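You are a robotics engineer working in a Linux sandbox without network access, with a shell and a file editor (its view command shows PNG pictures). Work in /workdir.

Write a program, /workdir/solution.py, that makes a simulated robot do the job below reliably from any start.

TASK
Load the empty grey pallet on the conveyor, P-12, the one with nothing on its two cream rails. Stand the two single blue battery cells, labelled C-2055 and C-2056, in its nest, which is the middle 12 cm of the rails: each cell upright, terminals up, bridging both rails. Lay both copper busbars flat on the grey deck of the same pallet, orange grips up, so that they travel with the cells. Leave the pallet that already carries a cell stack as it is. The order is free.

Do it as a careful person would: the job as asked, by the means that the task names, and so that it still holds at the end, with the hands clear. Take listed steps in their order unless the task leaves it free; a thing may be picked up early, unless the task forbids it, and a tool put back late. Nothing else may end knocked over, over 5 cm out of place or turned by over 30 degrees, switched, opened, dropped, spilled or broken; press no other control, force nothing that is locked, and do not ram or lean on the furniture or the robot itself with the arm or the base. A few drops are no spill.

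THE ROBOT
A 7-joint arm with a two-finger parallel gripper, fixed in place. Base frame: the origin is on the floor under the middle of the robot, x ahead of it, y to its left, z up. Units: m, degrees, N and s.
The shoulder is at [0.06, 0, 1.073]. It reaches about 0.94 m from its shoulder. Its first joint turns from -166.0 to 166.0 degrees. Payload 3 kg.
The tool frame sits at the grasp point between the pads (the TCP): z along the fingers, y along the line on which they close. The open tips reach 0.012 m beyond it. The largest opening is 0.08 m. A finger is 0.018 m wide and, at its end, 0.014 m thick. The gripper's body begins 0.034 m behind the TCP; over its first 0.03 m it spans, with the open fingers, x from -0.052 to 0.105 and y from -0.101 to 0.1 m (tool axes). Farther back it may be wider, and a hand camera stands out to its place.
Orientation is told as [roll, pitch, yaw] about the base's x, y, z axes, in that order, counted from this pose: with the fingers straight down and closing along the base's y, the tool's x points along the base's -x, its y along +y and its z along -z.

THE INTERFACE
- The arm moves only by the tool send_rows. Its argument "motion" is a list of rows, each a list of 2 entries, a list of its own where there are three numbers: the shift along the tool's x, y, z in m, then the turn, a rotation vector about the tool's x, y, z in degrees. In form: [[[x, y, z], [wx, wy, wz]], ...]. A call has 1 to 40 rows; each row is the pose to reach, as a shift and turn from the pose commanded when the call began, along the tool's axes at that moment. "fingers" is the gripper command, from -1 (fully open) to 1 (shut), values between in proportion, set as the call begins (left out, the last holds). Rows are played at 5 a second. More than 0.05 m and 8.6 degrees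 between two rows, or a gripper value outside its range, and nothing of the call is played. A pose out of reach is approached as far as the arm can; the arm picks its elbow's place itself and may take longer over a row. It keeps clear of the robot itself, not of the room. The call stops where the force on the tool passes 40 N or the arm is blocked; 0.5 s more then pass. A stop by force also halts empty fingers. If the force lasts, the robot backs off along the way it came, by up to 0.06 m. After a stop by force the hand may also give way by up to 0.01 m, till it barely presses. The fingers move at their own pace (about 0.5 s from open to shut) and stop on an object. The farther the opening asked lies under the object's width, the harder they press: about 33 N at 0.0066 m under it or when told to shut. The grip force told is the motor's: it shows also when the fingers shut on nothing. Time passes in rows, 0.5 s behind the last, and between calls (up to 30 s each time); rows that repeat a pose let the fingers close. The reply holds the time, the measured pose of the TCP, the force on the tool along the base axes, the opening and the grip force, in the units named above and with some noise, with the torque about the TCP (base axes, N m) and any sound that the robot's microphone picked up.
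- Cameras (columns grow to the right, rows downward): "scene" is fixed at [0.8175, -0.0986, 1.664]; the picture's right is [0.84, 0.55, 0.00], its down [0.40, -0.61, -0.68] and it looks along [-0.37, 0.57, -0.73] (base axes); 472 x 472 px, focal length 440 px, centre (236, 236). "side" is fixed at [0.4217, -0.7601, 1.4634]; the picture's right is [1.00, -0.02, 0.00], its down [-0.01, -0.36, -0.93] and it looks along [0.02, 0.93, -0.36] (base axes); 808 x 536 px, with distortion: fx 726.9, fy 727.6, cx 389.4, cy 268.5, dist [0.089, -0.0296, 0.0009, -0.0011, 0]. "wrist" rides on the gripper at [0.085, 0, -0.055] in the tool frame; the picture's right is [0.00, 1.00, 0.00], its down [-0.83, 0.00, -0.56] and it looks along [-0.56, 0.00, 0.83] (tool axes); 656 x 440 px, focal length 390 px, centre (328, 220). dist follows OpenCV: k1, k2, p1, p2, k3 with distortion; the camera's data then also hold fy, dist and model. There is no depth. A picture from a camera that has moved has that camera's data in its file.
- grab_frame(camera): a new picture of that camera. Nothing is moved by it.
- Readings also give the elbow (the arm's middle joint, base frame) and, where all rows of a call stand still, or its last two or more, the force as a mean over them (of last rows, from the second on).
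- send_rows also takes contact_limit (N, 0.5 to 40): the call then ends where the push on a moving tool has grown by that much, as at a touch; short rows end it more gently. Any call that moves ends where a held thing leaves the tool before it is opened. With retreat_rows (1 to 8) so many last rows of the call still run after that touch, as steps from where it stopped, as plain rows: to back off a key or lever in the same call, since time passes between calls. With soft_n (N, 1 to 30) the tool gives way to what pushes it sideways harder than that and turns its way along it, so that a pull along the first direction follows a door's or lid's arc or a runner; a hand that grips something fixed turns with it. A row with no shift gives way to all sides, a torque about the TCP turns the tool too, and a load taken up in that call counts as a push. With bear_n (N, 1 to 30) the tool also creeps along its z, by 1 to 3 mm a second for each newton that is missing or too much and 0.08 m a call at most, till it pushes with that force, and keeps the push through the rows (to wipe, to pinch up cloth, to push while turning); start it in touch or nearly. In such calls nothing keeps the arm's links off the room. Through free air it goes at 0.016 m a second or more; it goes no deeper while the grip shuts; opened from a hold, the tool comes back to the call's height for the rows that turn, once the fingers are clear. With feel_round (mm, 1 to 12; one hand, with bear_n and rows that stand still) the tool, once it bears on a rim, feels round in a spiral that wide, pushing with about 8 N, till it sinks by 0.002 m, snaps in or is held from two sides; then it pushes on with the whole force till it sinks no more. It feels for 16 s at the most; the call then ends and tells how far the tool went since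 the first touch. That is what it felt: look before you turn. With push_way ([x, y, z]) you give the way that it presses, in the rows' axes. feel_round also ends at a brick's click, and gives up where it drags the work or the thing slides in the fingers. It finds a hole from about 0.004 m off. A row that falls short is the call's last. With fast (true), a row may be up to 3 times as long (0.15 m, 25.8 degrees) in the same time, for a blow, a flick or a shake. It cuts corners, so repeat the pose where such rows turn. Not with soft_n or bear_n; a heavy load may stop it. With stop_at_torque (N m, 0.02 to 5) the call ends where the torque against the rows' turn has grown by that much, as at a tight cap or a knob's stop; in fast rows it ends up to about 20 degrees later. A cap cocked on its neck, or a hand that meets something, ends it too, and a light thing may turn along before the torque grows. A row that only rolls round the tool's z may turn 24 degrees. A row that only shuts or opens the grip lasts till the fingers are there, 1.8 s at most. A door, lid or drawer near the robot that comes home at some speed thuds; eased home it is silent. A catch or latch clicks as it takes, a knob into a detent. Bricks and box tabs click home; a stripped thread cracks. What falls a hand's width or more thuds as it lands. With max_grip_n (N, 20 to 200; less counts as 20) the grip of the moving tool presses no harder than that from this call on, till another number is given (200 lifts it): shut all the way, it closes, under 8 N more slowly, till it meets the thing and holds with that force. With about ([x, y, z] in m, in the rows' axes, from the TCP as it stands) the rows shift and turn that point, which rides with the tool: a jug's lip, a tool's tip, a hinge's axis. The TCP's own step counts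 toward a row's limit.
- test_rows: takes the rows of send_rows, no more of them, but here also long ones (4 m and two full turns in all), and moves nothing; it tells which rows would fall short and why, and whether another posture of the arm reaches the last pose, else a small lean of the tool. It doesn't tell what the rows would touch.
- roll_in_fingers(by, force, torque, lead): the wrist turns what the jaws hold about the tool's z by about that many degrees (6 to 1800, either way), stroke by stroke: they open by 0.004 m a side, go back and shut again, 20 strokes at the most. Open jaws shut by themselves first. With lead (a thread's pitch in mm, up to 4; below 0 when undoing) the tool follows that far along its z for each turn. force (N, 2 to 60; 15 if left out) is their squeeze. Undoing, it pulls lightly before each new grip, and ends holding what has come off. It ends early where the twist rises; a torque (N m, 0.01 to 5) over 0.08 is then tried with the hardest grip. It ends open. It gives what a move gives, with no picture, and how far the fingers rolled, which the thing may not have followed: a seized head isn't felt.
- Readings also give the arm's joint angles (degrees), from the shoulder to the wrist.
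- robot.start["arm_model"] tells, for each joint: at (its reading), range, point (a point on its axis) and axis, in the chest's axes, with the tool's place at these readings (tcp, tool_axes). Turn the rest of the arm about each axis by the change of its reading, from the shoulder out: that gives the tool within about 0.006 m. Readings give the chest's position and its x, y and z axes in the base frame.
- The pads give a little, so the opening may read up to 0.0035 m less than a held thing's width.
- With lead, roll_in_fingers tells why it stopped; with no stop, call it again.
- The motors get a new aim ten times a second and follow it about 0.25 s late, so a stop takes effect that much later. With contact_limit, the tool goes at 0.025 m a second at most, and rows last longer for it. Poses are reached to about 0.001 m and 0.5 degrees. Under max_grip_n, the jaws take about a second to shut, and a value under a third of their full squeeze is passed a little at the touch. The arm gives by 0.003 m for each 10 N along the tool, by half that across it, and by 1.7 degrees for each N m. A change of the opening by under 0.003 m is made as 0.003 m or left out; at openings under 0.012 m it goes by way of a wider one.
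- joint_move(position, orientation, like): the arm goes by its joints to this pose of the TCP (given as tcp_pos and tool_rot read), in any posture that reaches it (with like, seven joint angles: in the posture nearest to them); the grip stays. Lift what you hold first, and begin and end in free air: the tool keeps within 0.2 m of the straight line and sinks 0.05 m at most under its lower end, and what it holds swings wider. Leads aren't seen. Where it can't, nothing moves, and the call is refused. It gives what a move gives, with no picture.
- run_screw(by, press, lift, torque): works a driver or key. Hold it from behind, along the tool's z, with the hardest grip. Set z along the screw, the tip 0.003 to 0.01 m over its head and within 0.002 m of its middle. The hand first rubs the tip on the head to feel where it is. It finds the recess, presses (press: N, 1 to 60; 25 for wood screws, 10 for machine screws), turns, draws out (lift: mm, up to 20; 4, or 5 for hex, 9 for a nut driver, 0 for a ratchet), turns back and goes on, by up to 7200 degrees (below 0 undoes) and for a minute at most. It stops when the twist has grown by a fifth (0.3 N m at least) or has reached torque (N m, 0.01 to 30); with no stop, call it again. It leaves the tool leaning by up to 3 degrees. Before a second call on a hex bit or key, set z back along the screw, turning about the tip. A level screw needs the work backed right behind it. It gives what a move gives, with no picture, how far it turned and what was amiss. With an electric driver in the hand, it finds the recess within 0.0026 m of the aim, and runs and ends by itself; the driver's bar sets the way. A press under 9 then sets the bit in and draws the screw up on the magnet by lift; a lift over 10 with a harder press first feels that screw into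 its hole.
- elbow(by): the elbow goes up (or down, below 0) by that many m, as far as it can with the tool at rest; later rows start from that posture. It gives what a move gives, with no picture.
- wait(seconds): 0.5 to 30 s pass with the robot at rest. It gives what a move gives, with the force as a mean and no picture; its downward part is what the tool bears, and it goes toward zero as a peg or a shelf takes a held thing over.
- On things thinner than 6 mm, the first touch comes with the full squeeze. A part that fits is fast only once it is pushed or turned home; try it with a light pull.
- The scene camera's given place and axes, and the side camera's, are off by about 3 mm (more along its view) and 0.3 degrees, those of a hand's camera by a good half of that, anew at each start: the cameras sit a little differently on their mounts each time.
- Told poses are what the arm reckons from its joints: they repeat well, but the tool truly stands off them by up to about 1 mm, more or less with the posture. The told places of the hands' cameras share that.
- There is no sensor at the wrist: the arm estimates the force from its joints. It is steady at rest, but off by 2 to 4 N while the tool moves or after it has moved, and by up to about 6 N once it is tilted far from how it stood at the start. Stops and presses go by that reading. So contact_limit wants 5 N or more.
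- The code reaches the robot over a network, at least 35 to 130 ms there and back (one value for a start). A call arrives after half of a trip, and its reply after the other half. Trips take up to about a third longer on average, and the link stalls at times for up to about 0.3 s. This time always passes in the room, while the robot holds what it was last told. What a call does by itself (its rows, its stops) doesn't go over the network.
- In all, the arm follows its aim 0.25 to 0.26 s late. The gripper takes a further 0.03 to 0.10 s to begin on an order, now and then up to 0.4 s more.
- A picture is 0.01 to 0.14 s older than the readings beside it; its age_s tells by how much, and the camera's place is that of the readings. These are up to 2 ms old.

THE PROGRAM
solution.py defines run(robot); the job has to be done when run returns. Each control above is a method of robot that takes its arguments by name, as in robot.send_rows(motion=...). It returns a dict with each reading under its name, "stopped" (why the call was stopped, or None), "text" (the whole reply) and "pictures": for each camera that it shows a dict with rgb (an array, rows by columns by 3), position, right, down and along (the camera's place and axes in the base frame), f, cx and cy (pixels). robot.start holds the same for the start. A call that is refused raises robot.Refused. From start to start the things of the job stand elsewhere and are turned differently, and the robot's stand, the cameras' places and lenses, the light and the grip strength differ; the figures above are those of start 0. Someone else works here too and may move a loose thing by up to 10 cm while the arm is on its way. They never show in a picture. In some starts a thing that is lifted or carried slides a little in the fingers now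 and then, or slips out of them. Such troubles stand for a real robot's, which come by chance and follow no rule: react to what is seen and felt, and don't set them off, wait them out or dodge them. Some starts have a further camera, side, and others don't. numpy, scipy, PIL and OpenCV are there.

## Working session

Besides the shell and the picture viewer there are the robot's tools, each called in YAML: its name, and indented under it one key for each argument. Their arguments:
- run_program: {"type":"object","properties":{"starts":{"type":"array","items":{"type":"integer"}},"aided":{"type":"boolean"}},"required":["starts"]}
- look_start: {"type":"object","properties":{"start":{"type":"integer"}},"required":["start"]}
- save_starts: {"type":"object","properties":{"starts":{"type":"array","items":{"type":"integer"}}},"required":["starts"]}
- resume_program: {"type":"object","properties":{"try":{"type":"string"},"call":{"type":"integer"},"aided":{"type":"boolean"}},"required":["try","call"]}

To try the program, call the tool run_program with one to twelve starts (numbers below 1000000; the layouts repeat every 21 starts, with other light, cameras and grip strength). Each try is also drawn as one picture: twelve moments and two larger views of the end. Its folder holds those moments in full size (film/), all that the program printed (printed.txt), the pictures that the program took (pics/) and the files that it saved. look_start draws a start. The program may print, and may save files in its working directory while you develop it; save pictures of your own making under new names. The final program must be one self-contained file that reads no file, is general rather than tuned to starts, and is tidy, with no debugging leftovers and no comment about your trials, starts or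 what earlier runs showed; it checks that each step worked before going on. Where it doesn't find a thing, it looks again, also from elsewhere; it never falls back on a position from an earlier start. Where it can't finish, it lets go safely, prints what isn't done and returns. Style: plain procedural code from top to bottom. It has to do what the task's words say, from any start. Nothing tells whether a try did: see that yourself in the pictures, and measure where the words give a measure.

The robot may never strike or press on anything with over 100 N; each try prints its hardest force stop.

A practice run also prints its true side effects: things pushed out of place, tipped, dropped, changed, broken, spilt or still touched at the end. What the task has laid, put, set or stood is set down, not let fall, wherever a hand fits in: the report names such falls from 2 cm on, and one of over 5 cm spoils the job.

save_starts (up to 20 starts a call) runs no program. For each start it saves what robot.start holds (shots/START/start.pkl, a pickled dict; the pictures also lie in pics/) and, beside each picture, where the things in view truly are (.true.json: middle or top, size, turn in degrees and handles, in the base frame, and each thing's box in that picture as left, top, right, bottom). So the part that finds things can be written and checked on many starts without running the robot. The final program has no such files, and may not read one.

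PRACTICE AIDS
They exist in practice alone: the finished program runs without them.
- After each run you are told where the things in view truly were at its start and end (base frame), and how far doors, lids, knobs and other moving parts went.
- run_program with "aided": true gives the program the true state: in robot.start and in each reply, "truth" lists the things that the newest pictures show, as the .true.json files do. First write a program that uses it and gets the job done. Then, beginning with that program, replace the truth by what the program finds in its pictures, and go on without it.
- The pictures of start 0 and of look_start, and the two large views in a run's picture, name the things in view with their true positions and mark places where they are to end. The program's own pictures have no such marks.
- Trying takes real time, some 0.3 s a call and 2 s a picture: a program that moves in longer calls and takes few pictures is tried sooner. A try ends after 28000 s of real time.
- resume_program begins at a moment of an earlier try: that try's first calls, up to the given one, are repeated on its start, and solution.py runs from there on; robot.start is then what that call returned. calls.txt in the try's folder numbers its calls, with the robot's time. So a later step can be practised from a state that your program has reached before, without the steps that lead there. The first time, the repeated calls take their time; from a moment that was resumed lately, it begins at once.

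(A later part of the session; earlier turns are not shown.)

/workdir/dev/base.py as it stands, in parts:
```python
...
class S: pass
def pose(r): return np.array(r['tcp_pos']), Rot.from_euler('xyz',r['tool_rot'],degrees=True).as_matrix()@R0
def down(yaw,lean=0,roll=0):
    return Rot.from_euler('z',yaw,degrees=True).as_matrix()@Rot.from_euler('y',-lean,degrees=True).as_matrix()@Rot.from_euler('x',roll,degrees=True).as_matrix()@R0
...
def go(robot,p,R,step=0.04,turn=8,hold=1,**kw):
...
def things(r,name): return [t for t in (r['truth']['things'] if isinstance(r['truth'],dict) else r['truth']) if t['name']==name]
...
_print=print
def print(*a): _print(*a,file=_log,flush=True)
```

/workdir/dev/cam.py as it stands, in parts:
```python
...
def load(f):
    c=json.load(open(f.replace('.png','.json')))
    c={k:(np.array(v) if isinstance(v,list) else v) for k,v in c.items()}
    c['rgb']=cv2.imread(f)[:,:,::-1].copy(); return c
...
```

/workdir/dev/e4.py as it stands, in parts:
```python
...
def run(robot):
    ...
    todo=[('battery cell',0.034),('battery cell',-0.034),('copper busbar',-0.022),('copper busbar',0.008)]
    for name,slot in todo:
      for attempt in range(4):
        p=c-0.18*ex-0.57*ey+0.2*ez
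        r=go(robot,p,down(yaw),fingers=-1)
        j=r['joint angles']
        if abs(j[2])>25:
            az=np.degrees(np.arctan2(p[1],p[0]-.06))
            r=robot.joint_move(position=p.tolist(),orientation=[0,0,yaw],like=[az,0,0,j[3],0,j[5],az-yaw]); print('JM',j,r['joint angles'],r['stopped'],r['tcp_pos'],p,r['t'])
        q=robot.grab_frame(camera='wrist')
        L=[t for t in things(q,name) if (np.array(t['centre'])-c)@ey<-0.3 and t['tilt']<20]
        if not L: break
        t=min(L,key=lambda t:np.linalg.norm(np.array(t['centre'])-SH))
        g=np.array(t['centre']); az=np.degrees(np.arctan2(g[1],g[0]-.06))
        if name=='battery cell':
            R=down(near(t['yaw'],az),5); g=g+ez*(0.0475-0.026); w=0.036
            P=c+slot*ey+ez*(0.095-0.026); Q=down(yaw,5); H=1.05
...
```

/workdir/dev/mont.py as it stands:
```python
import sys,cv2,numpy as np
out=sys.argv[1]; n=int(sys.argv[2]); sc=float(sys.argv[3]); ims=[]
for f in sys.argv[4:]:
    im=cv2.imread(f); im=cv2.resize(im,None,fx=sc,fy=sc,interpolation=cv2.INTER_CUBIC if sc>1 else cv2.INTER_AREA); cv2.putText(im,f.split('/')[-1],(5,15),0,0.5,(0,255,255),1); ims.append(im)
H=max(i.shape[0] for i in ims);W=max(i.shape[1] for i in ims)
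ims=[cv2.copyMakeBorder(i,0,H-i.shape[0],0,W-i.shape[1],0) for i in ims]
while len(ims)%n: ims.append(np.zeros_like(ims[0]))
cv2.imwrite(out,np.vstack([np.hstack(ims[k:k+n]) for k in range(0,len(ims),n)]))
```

```bash
cd /workdir; for s in 0 39; do echo S$s; grep -E '^(  ##|=====)' runs/008_start$s/log.txt | cut -c1-150 | head -$((s==0?7:13)); done;  echo S18; grep -E '^(  ##|=====)' runs/008_start18/log.txt | cut -c1-150 | head -7; grep -E '^go.*left' runs/008_start{0,39,23}/log.txt | cut -c1-90; grep -h -iE 'sound|thud' runs/008*/log.txt | sort | uniq -c
```

```text
S0
===== battery cell [0.58, 0.366, 0.9] -126.0 0.5332604277506158 0.6951805020246348
  ## pre [ 7.   0.2 81.1] [0.58, 0.366, 0.9] -126.0 1 [0.8, -0.1, 1.0] 0.0361  5.6
  ## shut [ 2.4 -0.5 21.3] [0.58, 0.366, 0.9] -126.0 1 [1.5, 1.6, 1.1] 0.0265  9.3
  ## lift1 [ 2.2 -0.3 21.8] [0.58, 0.366, 0.919] -126.0 1 [2.2, -0.6, -7.7] 0.0265  10.8
  ## lift2 [-23.9 -74.1 119.6] [0.661, 0.35, 0.9] -137.0 1 [1.2, -0.5, -0.7] 0.0 stopped in row 5: the held thing left the tool; th 12.1
  ## after [-19.3 -74.2 179.9] [0.661, 0.35, 0.9] -137.0 1 [-0.7, 1.7, 2.0] 0.0359  14.6
===== battery cell [0.661, 0.35, 0.9] -137.0 0.5921092593608166 0.6951805020246348
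S39
===== battery cell [0.672, 0.171, 0.9] -130.0 0.5350575476472961 0.5830768381712156
  ## pre [ 7.2 -0.5 80.9] [0.672, 0.171, 0.9] -130.0 1 [-0.6, -1.7, -0.7] 0.0363  6.6
  ## shut [ 1.8 -0.4 21.3] [0.672, 0.171, 0.9] -130.0 1 [-1.5, -2.8, 1.3] 0.0266  10.6
  ## lift1 [ 5.4  0.4 38.3] [0.67, 0.17, 0.9] -130.0 1 [0.0, -0.7, -4.1] 0.0263  12.1
  ## back [ 5.3  0.  37.5] [0.671, 0.17, 0.9] -130.0 1 [-1.7, -1.6, -0.9] 0.0263 stopped in row 4: the force on the tool changed by 13.7
  ## after [10.3  0.6 97.4] [0.671, 0.17, 0.9] -130.0 1 [-0.1, -1.4, 0.5] 0.0363  16.3
===== battery cell [0.671, 0.17, 0.9] -130.0 0.5338424275016209 0.5830768381712156
  ## pre [ 6.6 -0.7 80.3] [0.671, 0.17, 0.9] -130.0 1 [-1.1, -0.2, -0.5] 0.0363  20.4
  ## shut [ 1.3 -0.1 21.9] [0.671, 0.17, 0.9] -130.0 1 [-3.1, 2.0, 0.2] 0.0266  24.6
  ## lift1 [ 1.6 -0.1 22.2] [0.671, 0.17, 0.919] -130.0 1 [-2.0, -0.8, -8.9] 0.0263  26.1
  ## lift2 [ 0.9 -0.1 21.5] [0.672, 0.17, 1.028] -130.0 1 [0.9, 0.4, -8.4] 0.0263  28.3
  ## mid [ 1.5 -0.  22.1] [0.629, 0.3, 1.028] -135.0 1 [-1.5, -0.9, -7.8] 0.0263  30.2
  ## mid2 [ 1.4 -0.3 22.1] [0.445, 0.483, 1.029] -135.0 1 [-0.1, -1.5, -10.6] 0.0263  33.0
S18
===== battery cell [0.672, 0.171, 0.9] -130.0 0.5350575476472961 0.5830768381712156
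  ## pre [ 7.3  0.1 81.1] [0.672, 0.171, 0.9] -130.0 1 [-3.1, 0.1, -1.0] 0.0357  8.0
  ## shut [ 1.9  0.1 21.2] [0.672, 0.171, 0.9] -130.0 1 [-2.3, 1.4, 0.1] 0.0264  11.9
  ## lift1 [ 1.8  0.  21. ] [0.672, 0.171, 0.92] -130.0 1 [-3.4, 2.2, -8.7] 0.0264  13.4
  ## lift2 [ 2.   0.3 21.5] [0.672, 0.171, 1.028] -130.0 1 [-3.5, 1.8, -9.8] 0.0264  15.5
  ## mid [ 1.8 -0.2 20.8] [0.629, 0.3, 1.029] -135.0 1 [-1.5, 2.4, -9.6] 0.0264  17.4
  ## mid2 [ 2.8  0.4 21.2] [0.444, 0.484, 1.028] -135.0 1 [-1.9, 1.3, -9.5] 0.0264  20.1
runs/008_start0/log.txt:go [0.58  0.366 1.05 ] err [  0.9   0.2 -33. ] [-0.14 -0.02 -0.01]
runs/008_start0/log.txt:go [0.688  0.194  0.8885] err [ 0.3 -0.5  0.3] [ 0.05 -0.09 -0.1 ]
runs/008_start0/log.txt:go [0.784 0.323 0.96 ] err [-0.3  0.3 -1.8] [0.19 0.12 0.1 ] stopp
runs/008_start39/log.txt:go [0.657 0.262 1.05 ] err [  0.   -0.7 -38.8] [-0.07  0.21 -0.09
runs/008_start23/log.txt:go [0.721 0.138 0.96 ] err [ 1.6  0.5 -2. ] [ 0.17 -0.32 -0.  ] s
      3 heard: thud
```

```bash
cd /workdir; for s in 0 39; do ls runs/008_start$s/pics/*wrist.png | wc -l; grep -n -B1 -A5 'SLIP OUT lift2 bat' runs/008_start$s/log.txt | cut -c1-100 | tail -3; done; cat runs/008_start39/calls.txt | sed -n 34,52p | tr '\n' ';'; python3 - <<'E'
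import glob,json,numpy as np,subprocess
L=[]
for d in ['008_start0','008_start39','008_start23','007_start0']:
    fs=[f for f in sorted(glob.glob(f'runs/{d}/pics/*wrist.png')) if abs(json.load(open(f.replace('.png','.json')))['position'][2]-1.206)<0.004]
    L.append(fs[-1] if d!='007_start0' else fs[-2])
print(L)
subprocess.run(['python3','dev/mont.py','pics/a.png','2','1']+L)
E
```

```text
40
28-  ## after [-19.3 -74.2 179.9] [0.661, 0.35, 0.9] -137.0 1 [-0.7, 1.7, 2.0] 0.0359  14.6
29-go [0.5378 0.2077 1.151 ] err [-0.2 -0.1 -0.4] [0.14 0.14 0.1 ] None [42.8, -7.6, -18.4, 115.0, -
30-===== battery cell [0.661, 0.35, 0.9] -137.0 0.5921092593608166 0.6951805020246348
44
93-  ## after [ 32.4 -54.6 204.1] [0.684, 0.212, 0.865] 53.0 90 [-1.2, -1.3, -0.2] 0.0359  58.9
94-go [0.6078 0.0667 1.151 ] err [-0.4  0.   0. ] [ 0.   -0.14  0.1 ] None [10.5, -2.0, -3.4, 109.0,
95-go [0.6078 0.0667 1.151 ] err [-0.4  0.   0.1] [ 0.   -0.14  0.1 ] None [10.5, -2.0, -3.4, 109.0,
34 39.5 s send_rows;35 39.6 s grab_frame;36 40.9 s send_rows;37 41.0 s grab_frame;38 42.6 s send_rows;39 46.8 s send_rows;40 46.9 s grab_frame;41 49.2 s send_rows;42 49.3 s grab_frame;43 51.5 s send_rows;44 53.1 s send_rows;45 53.3 s grab_frame;46 54.7 s send_rows;47 54.8 s grab_frame;48 56.1 s send_rows;49 56.2 s grab_frame;50 57.6 s send_rows;51 58.9 s send_rows;52 59.0 s grab_frame;['runs/008_start0/pics/108_wrist.png', 'runs/008_start39/pics/094_wrist.png', 'runs/008_start23/pics/077_wrist.png', 'runs/007_start0/pics/120_wrist.png']
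```

View /workdir/pics/a.png

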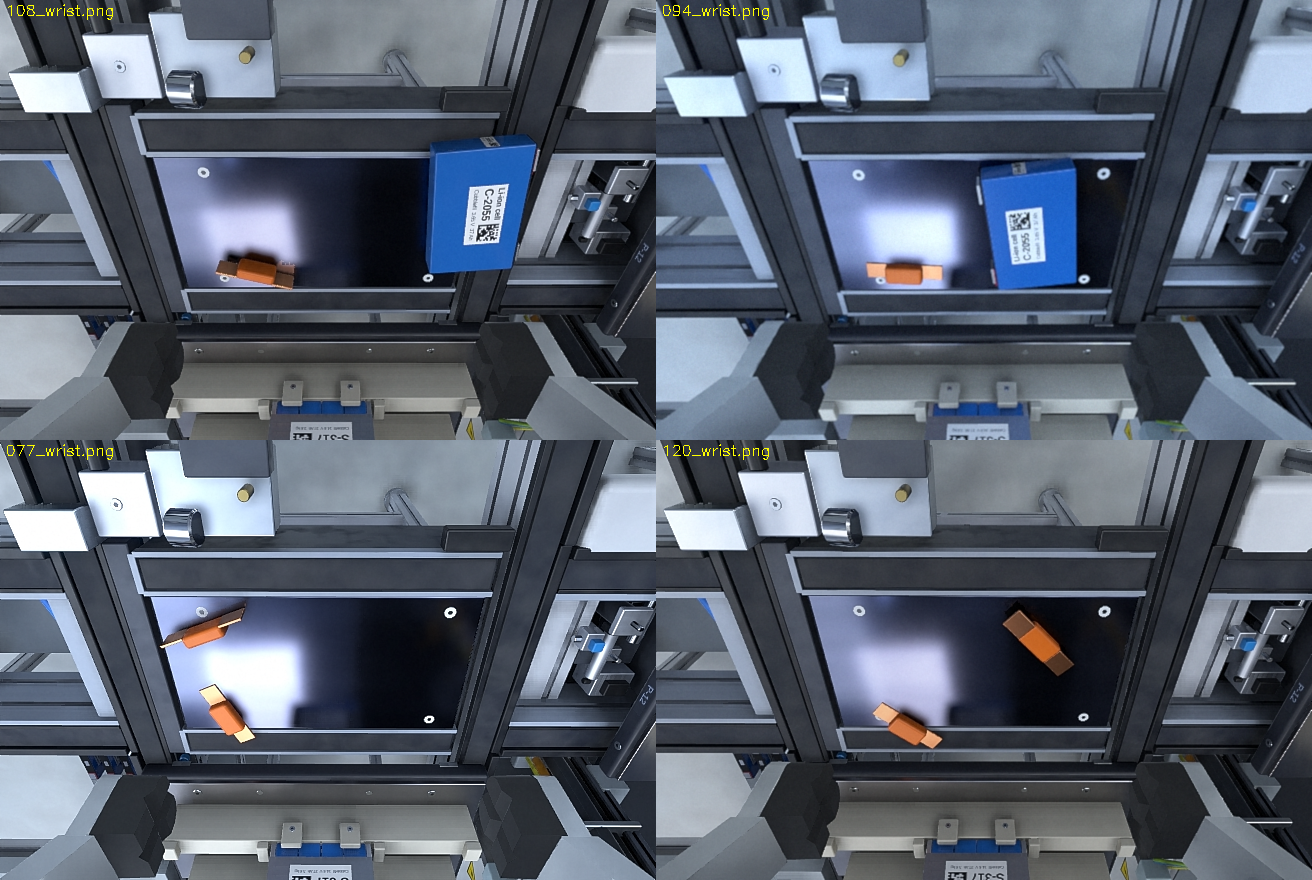

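```bash
cd /workdir; cat > dev/e5.py <<'E'
ez=np.array([0,0,1.])
def fing(w): return float(np.clip(1-w/0.04,-1,1))
def tr(robot,tag,r):
    q=robot.grab_frame(camera='wrist')
    L=sorted(things(q,'battery cell'),key=lambda t:np.linalg.norm(np.array(t['centre'])-S.p)); t=L[0]
    _print('##',tag,t['centre'],t['yaw'],t['tilt'],t['foot_top_z'],r['contact_force'],((pose(r)[0]-S.p)*1000).round(1),(r['stopped'] or '')[:30])
    return t
def run(robot):
    r=robot.wait(seconds=0.5); S.p,S.R=pose(r)
    R=down(-37); t=np.array([0.799,-0.602,0]); c=np.array([0.684,0.212,0.865])
    go(robot,[0.6,0.33,1.0],R,fingers=1)
    r=go(robot,[0.6,0.33,0.875],R); print('F0',r['contact_force'])
    _print(r['contact_force'])
    r=go(robot,[0.6,0.33,0.85],R,step=0.002,contact_limit=6); _print('touch',r['tcp_pos'],r['contact_force'])
    p=S.p-0.003*ez
    r=go(robot,p,R); _print('press',r['tcp_pos'],r['contact_force'])
    for k in range(1,5):
        r=go(robot,p+t*0.003*k,R,step=0.001,hold=0); _print('drag',((pose(r)[0]-S.p)*1000).round(1),r['contact_force'])
    go(robot,S.p+0.08*ez,R,fingers=fing(0.05))
    piv=c-0.0475*t; piv[2]=0.852
    def tcp(phi,m):
        a=np.radians(phi); u=t*np.cos(a)+ez*np.sin(a); n=-t*np.sin(a)+ez*np.cos(a)
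        return piv+(0.095-m)*u+0.010*n+0.009*t+0.012*ez
    go(robot,tcp(0,-0.012)+0.07*ez,R); r=go(robot,tcp(0,-0.012),R,step=0.01); tr(robot,'pre',r)
    r=go(robot,tcp(0,0.004),R,step=0.002); tr(robot,'push',r)
    for phi in range(5,91,5):
        r=go(robot,tcp(phi,0.004+0.0001*min(phi,30)),R,step=0.002,hold=0); k=tr(robot,phi,r)
        if r['stopped'] or k['tilt']>85 and phi>20: break
    r=go(robot,S.p+0.05*ez,R); tr(robot,'up',r)
E
cat dev/base.py dev/e5.py > solution.py
```

```text
(no output)
```

resume_program:
  try: "runs/008_start39"
  call: 52
  aided: true

```text
start 39: the program ran to its end; ended at 91 s after 27 calls; force stops 0; side effects: cell tipped; cell was dropped, not set down; battery cell was let fall 5 cm into its place; picture: runs/009_start39/film.png
truly, at the start (base frame, m): copper busbar middle [0.82, 0.059, 0.858], turned -145.0 degrees; workpiece pallet middle [0.339, 0.59, 0.916], turned 45.0 degrees; copper busbar middle [0.836, 0.16, 0.858], turned -49.0 degrees; battery cell middle [0.657, 0.262, 0.898], turned 45.0 degrees; pallet P-12 nest top [0.332, 0.597, 0.951], turned 45.0 degrees; battery cell middle [0.672, 0.171, 0.9], turned -130.0 degrees
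truly, at the end (base frame, m): copper busbar middle [0.82, 0.059, 0.858], turned -145.0 degrees; workpiece pallet middle [0.339, 0.59, 0.916], turned 45.0 degrees; copper busbar middle [0.836, 0.16, 0.858], turned -49.0 degrees; battery cell middle [0.681, 0.215, 0.865], turned 53.0 degrees; pallet P-12 nest top [0.332, 0.597, 0.951], turned 45.0 degrees; battery cell middle [0.307, 0.621, 0.998], turned -135.0 degrees; cell stack middle [0.924, 0.371, 0.985], turned 45.0 degrees; workpiece pallet middle [0.931, 0.365, 0.902], turned 45.0 degrees
[-0.5, -1.8, -1.1]
touch [0.6008, 0.3303, 0.8677] [0.0, -1.4, 2.0]
press [0.6011, 0.3304, 0.8676] [0.4, -1.6, 5.0]
drag [-1.   1.8  2.8] [-2.1, -0.1, 6.3]
drag [-0.8  1.3  2.7] [-6.2, -0.3, 6.3]
drag [-1.2  1.   2.8] [-7.9, 1.5, 13.2]
drag [-0.7  0.8  2.7] [-4.5, 3.6, 8.6]
## pre [0.684, 0.212, 0.865] 53.0 90 [0.851, 0.88] [-0.4, 0.8, 2.5] [-0.2  0.3  0.1] 
## push [0.684, 0.212, 0.865] 53.0 90 [0.851, 0.88] [-0.3, -1.7, 0.1] [-0.4 -0.6  0.3] 
## 5 [0.683, 0.214, 0.865] 53.0 90 [0.851, 0.88] [0.5, -0.9, -2.1] [ 0.1 -0.1  0.4] 
## 10 [0.681, 0.215, 0.865] 53.0 90 [0.851, 0.88] [2.1, -2.2, -2.6] [-0.1 -0.5 -0.2] 
## 15 [0.681, 0.215, 0.865] 53.0 90 [0.851, 0.88] [-0.6, -2.7, -1.1] [-0.4  0.1  0.6] 
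## 20 [0.681, 0.215, 0.865] 53.0 90 [0.851, 0.88] [-1.6, -0.6, -1.6] [-0.5  0.1  0.6] 
## 25 [0.681, 0.215, 0.865] 53.0 90 [0.851, 0.88] [1.7, -0.2, 0.1] [-0.2 -0.1  0.4] 
## up [0.681, 0.215, 0.865] 53.0 90 [0.851, 0.88] [-0.3, -1.4, 0.2] [-0.6 -0.1  0.1]
```

```bash
cd /workdir; cat > dev/e6.py <<'E'
ez=np.array([0,0,1.])
def fing(w): return float(np.clip(1-w/0.04,-1,1))
C=np.array([0.332,0.597,0]); ex=np.array([.7071,.7071,0]); ey=np.array([-.7071,.7071,0])
def W(x,y,z): return C+x*ex+y*ey+z*ez
def loc(p): p=np.array(p)-C; return (np.array([p@ex,p@ey,p[2]])*1000).round(1)
def tr(robot,tag,r):
    q=robot.grab_frame(camera='wrist')
    L=sorted(things(q,'battery cell'),key=lambda t:np.linalg.norm(np.array(t['centre'])-S.p)); t=L[0]
    _print('##',tag,loc(t['centre']),t['yaw'],t['tilt'],t['foot_top_z'],r['contact_force'],loc(r['tcp_pos']),(r['stopped'] or '')[:30])
    return t
def run(robot):
    r=robot.wait(seconds=0.5); S.p,S.R=pose(r)
    def probe(x,y,R):
        go(robot,W(x,y,0.89),R,fingers=1,hold=0); r=go(robot,W(x,y,0.845),R,step=0.003,contact_limit=6); _print('z',x,y,loc(r['tcp_pos'])[2]-12,bool(r['stopped'])); go(robot,W(x,y,0.89),R,hold=0)
    def side(a,b,R):
        go(robot,W(*a,0.89),R,hold=0); go(robot,W(*a,0.8645),R,step=0.01); r=go(robot,W(*b,0.8645),R,step=0.002,contact_limit=6); _print('side',a,b,loc(r['tcp_pos']),bool(r['stopped'])); go(robot,S.p+0.03*ez,R,hold=0)
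    R=down(-45); go(robot,W(0,-0.42,1.0),R,fingers=1)
    for y in (-0.43,-0.40,-0.385,-0.37,-0.355): probe(0,y,R)
    side((0,-0.43),(0,-0.37),R)
    go(robot,W(-0.06,-0.42,0.95),R);go(robot,W(-0.03,-0.77,0.95),R)
    for y in (-0.74,-0.765,-0.785,-0.80,-0.82): probe(-0.02,y,R)
    side((-0.0,-0.755),(-0.0,-0.81),R) if 0 else 0
    R=down(45);go(robot,W(-0.06,-0.62,0.95),R)
    for x in (-0.06,-0.12,-0.15,0.1): probe(x,-0.61,R)
    side((-0.06,-0.61),(-0.12,-0.61),R); side((0.04,-0.605),(0.10,-0.605),R)
    go(robot,W(0,-0.52,0.95),down(-37),fingers=-1)
E
cat dev/base.py dev/e6.py > solution.py
```

```text
(no output)
```

resume_program:
  try: "runs/008_start39"
  call: 52
  aided: true

```text
start 39: the program ran to its end; ended at 161 s after 60 calls; force stops 0; side effects: cell tipped; cell was dropped, not set down; battery cell was let fall 5 cm into its place; picture: runs/010_start39/film.png
truly, at the start (base frame, m): copper busbar middle [0.82, 0.059, 0.858], turned -145.0 degrees; workpiece pallet middle [0.339, 0.59, 0.916], turned 45.0 degrees; copper busbar middle [0.836, 0.16, 0.858], turned -49.0 degrees; battery cell middle [0.657, 0.262, 0.898], turned 45.0 degrees; pallet P-12 nest top [0.332, 0.597, 0.951], turned 45.0 degrees; battery cell middle [0.672, 0.171, 0.9], turned -130.0 degrees
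truly, at the end (base frame, m): copper busbar middle [0.82, 0.059, 0.858], turned -145.0 degrees; workpiece pallet middle [0.339, 0.59, 0.916], turned 45.0 degrees; copper busbar middle [0.836, 0.16, 0.858], turned -49.0 degrees; battery cell middle [0.684, 0.212, 0.865], turned 53.0 degrees; pallet P-12 nest top [0.332, 0.597, 0.951], turned 45.0 degrees; battery cell middle [0.307, 0.621, 0.998], turned -135.0 degrees; cell stack middle [0.924, 0.371, 0.985], turned 45.0 degrees; workpiece pallet middle [0.931, 0.365, 0.902], turned 45.0 degrees
z 0 -0.43 851.4 True
z 0 -0.4 855.4 True
z 0 -0.385 855.3 True
z 0 -0.37 856.7 True
z 0 -0.355 856.5 True
side (0, -0.43) (0, -0.37) [ 3.000e-01 -4.013e+02  8.635e+02] True
z -0.02 -0.74 865.3 True
z -0.02 -0.765 852.5 True
z -0.02 -0.785 858.0 False
z -0.02 -0.8 858.1 False
z -0.02 -0.82 858.2 False
z -0.06 -0.61 851.3 True
z -0.12 -0.61 852.6 True
z -0.15 -0.61 853.6 True
z 0.1 -0.61 852.6 True
side (-0.06, -0.61) (-0.12, -0.61) [ -90.4 -610.   863.4] True
side (0.04, -0.605) (0.1, -0.605) [  89.  -604.6  865.5] True
```

```bash
cd /workdir; sed '/^def run/,$d' dev/e6.py > dev/h6.py; cat > dev/e7.py <<'E'
def run(robot):
    r=robot.wait(seconds=0.5); S.p,S.R=pose(r)
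    R=down(-37)
    go(robot,W(-0.023,-0.521,0.93),R,fingers=fing(0.07))
    r=go(robot,W(-0.023,-0.521,0.88),R,step=0.003,contact_limit=6); tr(robot,'touch',r)
    z=S.p[2]
    r=go(robot,S.p,R,hold=5,bear_n=18); tr(robot,'press',r); _print(r['text'][-200:]); S.p,S.R=pose(r)
    R=down(-45)
    r=go(robot,W(-0.01,-0.47,S.p[2]),R,step=0.005,turn=3,bear_n=18); k=tr(robot,'drag',r); S.p,S.R=pose(r)
    r=go(robot,S.p+0.04*ez,R,fingers=None if 0 else fing(0.07)); k=tr(robot,'up',r)
    t=-ey; c=np.array(k['centre'])
    go(robot,c*[1,1,0]+t*0.072+0.92*ez,R,fingers=fing(0.05))
    go(robot,c*[1,1,0]+t*0.072+(0.851+0.012+0.011)*ez,R,step=0.01)
    r=go(robot,S.p-0.07*t,R,step=0.003,contact_limit=10); k=tr(robot,'wall',r)
    tip=S.p-0.009*t-0.012*ez
    piv=tip-0.095*t; piv[2]=0.855; h=tip[2]-piv[2]
    def tcp(phi,m):
        a=np.radians(phi); u=t*np.cos(a)+ez*np.sin(a); n=-t*np.sin(a)+ez*np.cos(a)
        return piv+(0.095-m)*u+h*n+0.009*t+0.012*ez,u
    for phi in range(0,91,10):
        m=0.002+0.002*np.sin(np.radians(phi))
        r=go(robot,tcp(phi,m)[0],R,step=0.003,hold=0); k=tr(robot,phi,r)
        if r['stopped']: break
    r=go(robot,S.p+0.05*ez,R); tr(robot,'up',r)
E
cat dev/base.py dev/h6.py dev/e7.py > solution.py
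```

```text
(no output)
```

resume_program:
  try: "runs/008_start39"
  call: 52
  aided: true

```text
start 39: the program ran to its end; ended at 100 s after 36 calls; force stops 0; side effects: cell tipped; cell was dropped, not set down; picture: runs/011_start39/film.png
truly, at the start (base frame, m): copper busbar middle [0.82, 0.059, 0.858], turned -145.0 degrees; workpiece pallet middle [0.339, 0.59, 0.916], turned 45.0 degrees; copper busbar middle [0.836, 0.16, 0.858], turned -49.0 degrees; battery cell middle [0.657, 0.262, 0.898], turned 45.0 degrees; pallet P-12 nest top [0.332, 0.597, 0.951], turned 45.0 degrees; battery cell middle [0.672, 0.171, 0.9], turned -130.0 degrees
truly, at the end (base frame, m): copper busbar middle [0.82, 0.059, 0.858], turned -145.0 degrees; workpiece pallet middle [0.339, 0.59, 0.916], turned 45.0 degrees; copper busbar middle [0.836, 0.16, 0.858], turned -49.0 degrees; battery cell middle [0.648, 0.266, 0.864], turned 45.0 degrees; pallet P-12 nest top [0.332, 0.597, 0.951], turned 45.0 degrees; battery cell middle [0.307, 0.621, 0.998], turned -135.0 degrees; cell stack middle [0.924, 0.371, 0.985], turned 45.0 degrees; workpiece pallet middle [0.931, 0.365, 0.902], turned 45.0 degrees
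## touch [ -23.3 -521.1  865. ] 53.0 90 [0.851, 0.879] [-0.8, -2.4, 0.9] [ -22.7 -520.9  891.5] stopped in row 15: the force o
## press [ -23.3 -521.1  865. ] 53.0 90 [0.851, 0.879] [-7.2, -2.4, 18.9] [ -22.3 -520.8  890.8] 
0.278, 0.094, 1.2979]
joints allow a turn about the tool's z of: [90.0, -290.0]
chest position: [-0.0004, -0.0002, 1.0732]
chest axes: [[1.0, 0.0, 0.0006], [0.0, 1.0, 0.0002], [-0.0006, -0.0002, 1.0]]
## drag [ -10.6 -477.3  864. ] 44.0 90 [0.851, 0.877] [4.3, -8.5, 17.9] [  -9.6 -474.6  889.8] 
## up [  -9.9 -476.6  864. ] 44.0 90 [0.851, 0.877] [-0.1, 0.0, 0.3] [ -10.9 -470.2  918.2] 
## wall [ -11.3 -459.6  864. ] 45.0 90 [0.851, 0.877] [-0.8, -0.6, -0.8] [  -9.2 -513.5  875.3] stopped in row 14: the force o
## 0 [ -11.3 -459.6  864. ] 45.0 90 [0.851, 0.877] [0.5, -2.6, -1.0] [ -10.  -511.7  875.1] 
## 10 [ -10.6 -457.5  864. ] 45.0 90 [0.851, 0.877] [0.3, -2.0, -2.0] [ -10.  -508.3  890.8] 
## 20 [ -10.6 -457.5  864. ] 45.0 90 [0.851, 0.877] [-0.2, -1.2, -1.6] [ -10.2 -502.7  906. ] 
## 30 [ -10.6 -457.5  864. ] 45.0 90 [0.851, 0.877] [-0.2, -1.0, -1.6] [  -9.5 -494.1  920. ] 
## 40 [ -10.6 -457.5  864. ] 45.0 90 [0.851, 0.877] [-0.5, -1.4, -0.7] [ -10.  -483.9  931.7] 
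## 50 [ -10.6 -457.5  864. ] 45.0 90 [0.851, 0.877] [-0.4, -2.5, 1.1] [  -9.5 -470.7  942.4] 
## 60 [ -10.6 -457.5  864. ] 45.0 90 [0.851, 0.877] [-0.7, -1.9, -1.1] [  -9.5 -456.7  949.6] 
## 70 [ -10.6 -457.5  864. ] 45.0 90 [0.851, 0.877] [0.2, -2.0, -1.0] [  -9.9 -442.1  955.1] 
## 80 [ -10.6 -457.5  864. ] 45.0 90 [0.851, 0.877] [0.2, -2.2, -1.3] [  -9.8 -426.8  957.6] 
## 90 [ -10.6 -457.5  864. ] 45.0 90 [0.851, 0.877] [-0.3, -4.7, -0.7] [ -10.  -410.3  957. ] 
## up [ -10.6 -457.5  864. ] 45.0 90 [0.851, 0.877] [-1.4, 0.2, -0.9] [ -10.  -410.  1007.4]
```

```bash
cd /workdir; grep -n 'stopped in row 14' runs/011_start39/log.txt | cut -c1-250 | tail -2; python3 - <<'E'
s=open('/workdir/dev/e7.py').read()
s=s.replace("""    tip=S.p-0.009*t""","""    for _ in range(3):
        r=go(robot,S.p,R,hold=6,bear_n=12,push_way=(R.T@-t).tolist()); S.p=pose(r)[0]; k=tr(robot,'bear',r)
    tip=S.p-0.009*t""")
a=s.index("    for phi in range"); b=s.index("    r=go(robot,S.p+0.05*ez,R); tr(robot,'up',r)\n",a)
s=s[:a]+"""    for phi in range(10,91,10):
        d=tcp(phi,0)[0]-tcp(phi-10,0)[0]; u=tcp(phi-5,0)[1]
        r=go(robot,S.p+d,R,step=0.003,hold=0,bear_n=14,push_way=(R.T@-u).tolist()); S.p=pose(r)[0]; k=tr(robot,phi,r)
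        if r['stopped']: break
"""+s[b:]
open('/workdir/dev/e7.py','w').write(s)
E
cat dev/base.py dev/h6.py dev/e7.py > solution.py
```

```text
33:go [0.6634 0.2516 0.874 ] err [ 25.2 -24.2   1.3] [ 0.   0.  -0.1] stopped in row 14: the force on the tool changed by as much as was asked; the commanded pose now lies on the row's line, as far along as the tool got [27.6, 34.6, -8.6, 99.4, 6.7, 
46:stopped in row 14: the force on the tool changed by as much as was asked; the commanded pose now lies on the row's line, as far along as the tool got
```

resume_program:
  try: "runs/008_start39"
  call: 52
  aided: true

```text
start 39: the program ran to its end; ended at 107 s after 40 calls; force stops 0; side effects: cell tipped; cell was dropped, not set down; picture: runs/012_start39/film.png
truly, at the start (base frame, m): copper busbar middle [0.82, 0.059, 0.858], turned -145.0 degrees; workpiece pallet middle [0.339, 0.59, 0.916], turned 45.0 degrees; copper busbar middle [0.836, 0.16, 0.858], turned -49.0 degrees; battery cell middle [0.657, 0.262, 0.898], turned 45.0 degrees; pallet P-12 nest top [0.332, 0.597, 0.951], turned 45.0 degrees; battery cell middle [0.672, 0.171, 0.9], turned -130.0 degrees
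truly, at the end (base frame, m): copper busbar middle [0.82, 0.059, 0.858], turned -145.0 degrees; workpiece pallet middle [0.339, 0.59, 0.916], turned 45.0 degrees; copper busbar middle [0.836, 0.16, 0.858], turned -49.0 degrees; battery cell middle [0.637, 0.279, 0.864], turned 45.0 degrees; pallet P-12 nest top [0.332, 0.597, 0.951], turned 45.0 degrees; battery cell middle [0.307, 0.621, 0.998], turned -135.0 degrees; workpiece pallet middle [0.931, 0.365, 0.902], turned 45.0 degrees; cell stack middle [0.924, 0.371, 0.985], turned 45.0 degrees
## touch [ -23.3 -521.1  865. ] 53.0 90 [0.851, 0.879] [-0.8, -2.4, 0.9] [ -22.7 -520.9  891.5] stopped in row 15: the force o
## press [ -23.3 -521.1  865. ] 53.0 90 [0.851, 0.879] [-7.3, -2.4, 18.7] [ -22.3 -520.8  890.8] 
0.278, 0.094, 1.2979]
joints allow a turn about the tool's z of: [90.0, -290.0]
chest position: [-0.0004, -0.0002, 1.0732]
chest axes: [[1.0, 0.0, 0.0006], [0.0, 1.0, 0.0002], [-0.0006, -0.0002, 1.0]]
## drag [  -9.2 -475.9  864. ] 44.0 90 [0.851, 0.877] [3.8, -5.4, 18.1] [  -8.8 -473.3  889.8] 
## up [  -9.2 -475.9  864. ] 44.0 90 [0.851, 0.877] [-1.4, -1.8, 0.4] [ -11.1 -470.4  918.9] 
## wall [  -9.2 -440.5  864. ] 45.0 90 [0.851, 0.877] [1.5, -3.0, 0.5] [  -8.9 -492.4  874.7] stopped in row 22: the force o
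## bear [  -9.2 -440.5  864. ] 45.0 90 [0.851, 0.878] [6.9, -10.9, -0.6] [  -9.  -492.4  874.7] 
## bear [  -9.2 -440.5  864. ] 45.0 90 [0.851, 0.878] [7.9, -7.8, -1.2] [  -9.1 -492.4  874.6] 
## bear [  -9.9 -439.8  864. ] 45.0 90 [0.851, 0.878] [9.3, -8.4, -0.8] [  -9.2 -492.3  874.9] 
## 10 [  -9.9 -439.8  866. ] 45.0 87 [0.85, 0.881] [10.0, -10.3, -3.2] [ -10.  -490.9  891.1] 
## 20 [  -9.2 -440.5  864. ] 45.0 90 [0.851, 0.877] [-0.8, -1.0, 0.0] [  -8.9 -464.8  902.5] 
## 30 [  -9.2 -440.5  864. ] 45.0 90 [0.851, 0.877] [-1.0, -2.2, 0.3] [  -9.1 -433.5  906. ] 
## 40 [  -9.2 -440.5  864. ] 45.0 90 [0.851, 0.877] [-1.2, -1.3, -0.1] [  -8.4 -402.4  904.4] 
## 50 [  -9.2 -440.5  864. ] 45.0 90 [0.851, 0.877] [-0.4, -2.5, -0.2] [  -8.  -371.6  897. ] 
## 60 [  -9.2 -440.5  864. ] 45.0 90 [0.851, 0.877] [-0.2, -1.7, 1.0] [  -8.2 -343.9  886.4] 
## 70 [  -9.2 -440.5  864. ] 45.0 90 [0.851, 0.877] [1.2, -0.3, 0.0] [  -8.6 -317.6  869.1] 
## 80 [  -9.2 -440.5  864. ] 45.0 90 [0.851, 0.877] [1.2, -1.6, 6.8] [  -7.6 -294.9  849.1] 
## 90 [  -9.2 -440.5  864. ] 45.0 90 [0.851, 0.877] [12.1, -19.3, 12.9] [  -7.2 -285.8  847.4] 
## up [  -9.2 -440.5  864. ] 45.0 90 [0.851, 0.877] [0.3, -1.8, 0.0] [  -8.2 -275.2  890.1]
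```

```bash
cd /workdir; cat > dev/e7.py <<'E'
def run(robot):
    r=robot.wait(seconds=0.5); S.p,S.R=pose(r)
    t=-ey; c=W(-0.009,-0.4405,0.864)
    L0=-45
    R=down(-45,L0); off=np.array([0.008,0,0.011])
    go(robot,S.p+0.05*ez,down(-45),fingers=fing(0.05))
    tip=c*[1,1,0]+t*0.06+(0.851+0.011)*ez
    go(robot,tip-R@off+0.07*ez,R)
    go(robot,tip-R@off,R,step=0.01)
    r=go(robot,S.p-0.07*t,R,step=0.003,contact_limit=10); k=tr(robot,'wall',r)
    r=go(robot,S.p,R,hold=6,bear_n=12,push_way=(R.T@-t).tolist()); S.p=pose(r)[0]; k=tr(robot,'bear',r)
    tip=S.p+R@off; _print(loc(tip))
    piv=tip-0.091*t; piv[2]=0.855; h=tip[2]-piv[2]
    def tcp(phi):
        a=np.radians(phi); u=t*np.cos(a)+ez*np.sin(a); n=-t*np.sin(a)+ez*np.cos(a)
        R=down(-45,L0+phi*0.65)
        return piv+0.091*u+h*n-R@off,u,R
    for phi in range(10,91,10):
        d=tcp(phi)[0]-tcp(phi-10)[0]; u=tcp(phi-5)[1]; R=tcp(phi)[2]
        r=go(robot,S.p+d,R,step=0.003,hold=0,bear_n=14,push_way=(S.R.T@-u).tolist()); S.p,S.R=pose(r); k=tr(robot,phi,r)
        if r['stopped'] or np.linalg.norm(S.p-tcp(phi)[0])>0.01: break
    r=go(robot,S.p+0.05*ez,R); tr(robot,'up',r)
E
cat dev/base.py dev/h6.py dev/e7.py > solution.py; cat runs/012_start39/calls.txt | sed -n 52,75p | tr '\n' ';'
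```

```text
52 59.0 s grab_frame;53 60.1 s wait;54 63.1 s send_rows;55 66.8 s send_rows;56 66.9 s grab_frame;57 68.8 s send_rows;58 68.9 s grab_frame;59 71.9 s send_rows;60 72.0 s grab_frame;61 73.3 s send_rows;62 73.4 s grab_frame;63 74.6 s send_rows;64 76.4 s send_rows;65 81.4 s send_rows;66 81.5 s grab_frame;67 83.5 s send_rows;68 83.7 s grab_frame;69 85.7 s send_rows;70 85.8 s grab_frame;71 87.8 s send_rows;72 88.0 s grab_frame;73 89.8 s send_rows;74 89.9 s grab_frame;75 91.8 s send_rows;
```

resume_program:
  try: "runs/012_start39"
  call: 62
  aided: true

```text
start 39: the program ran to its end; ended at 89 s after 12 calls; force stops 1, the hardest at 46 N; side effects: cell tipped; cell was dropped, not set down; picture: runs/013_start39/film.png
truly, at the start (base frame, m): copper busbar middle [0.82, 0.059, 0.858], turned -145.0 degrees; workpiece pallet middle [0.339, 0.59, 0.916], turned 45.0 degrees; copper busbar middle [0.836, 0.16, 0.858], turned -49.0 degrees; battery cell middle [0.657, 0.262, 0.898], turned 45.0 degrees; pallet P-12 nest top [0.332, 0.597, 0.951], turned 45.0 degrees; battery cell middle [0.672, 0.171, 0.9], turned -130.0 degrees
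truly, at the end (base frame, m): copper busbar middle [0.82, 0.059, 0.858], turned -145.0 degrees; workpiece pallet middle [0.339, 0.59, 0.916], turned 45.0 degrees; copper busbar middle [0.836, 0.16, 0.858], turned -49.0 degrees; battery cell middle [0.654, 0.263, 0.864], turned 43.0 degrees; pallet P-12 nest top [0.332, 0.597, 0.951], turned 45.0 degrees; battery cell middle [0.307, 0.621, 0.998], turned -135.0 degrees; cell stack middle [0.924, 0.371, 0.985], turned 45.0 degrees; workpiece pallet middle [0.931, 0.365, 0.902], turned 45.0 degrees
## wall [  -8.5 -468.1  864. ] 43.0 90 [0.851, 0.877] [-0.7, -0.2, 4.8] [  -7.7 -481.5  892.4] stopped in row 13: the force o
## bear [  -8.5 -465.3  864. ] 43.0 90 [0.851, 0.877] [2.9, -6.2, 3.8] [  -7.9 -467.3  892.4] 
[  -7.9 -453.8  890.3]
## 10 [  -8.5 -463.9  864. ] 43.0 90 [0.851, 0.877] [-1.8, -1.3, 1.4] [  -8.3 -439.3  905.5] 
## up [  -8.5 -463.9  864. ] 43.0 90 [0.851, 0.877] [-1.2, -0.5, -0.8] [  -7.6 -439.   955. ]
```

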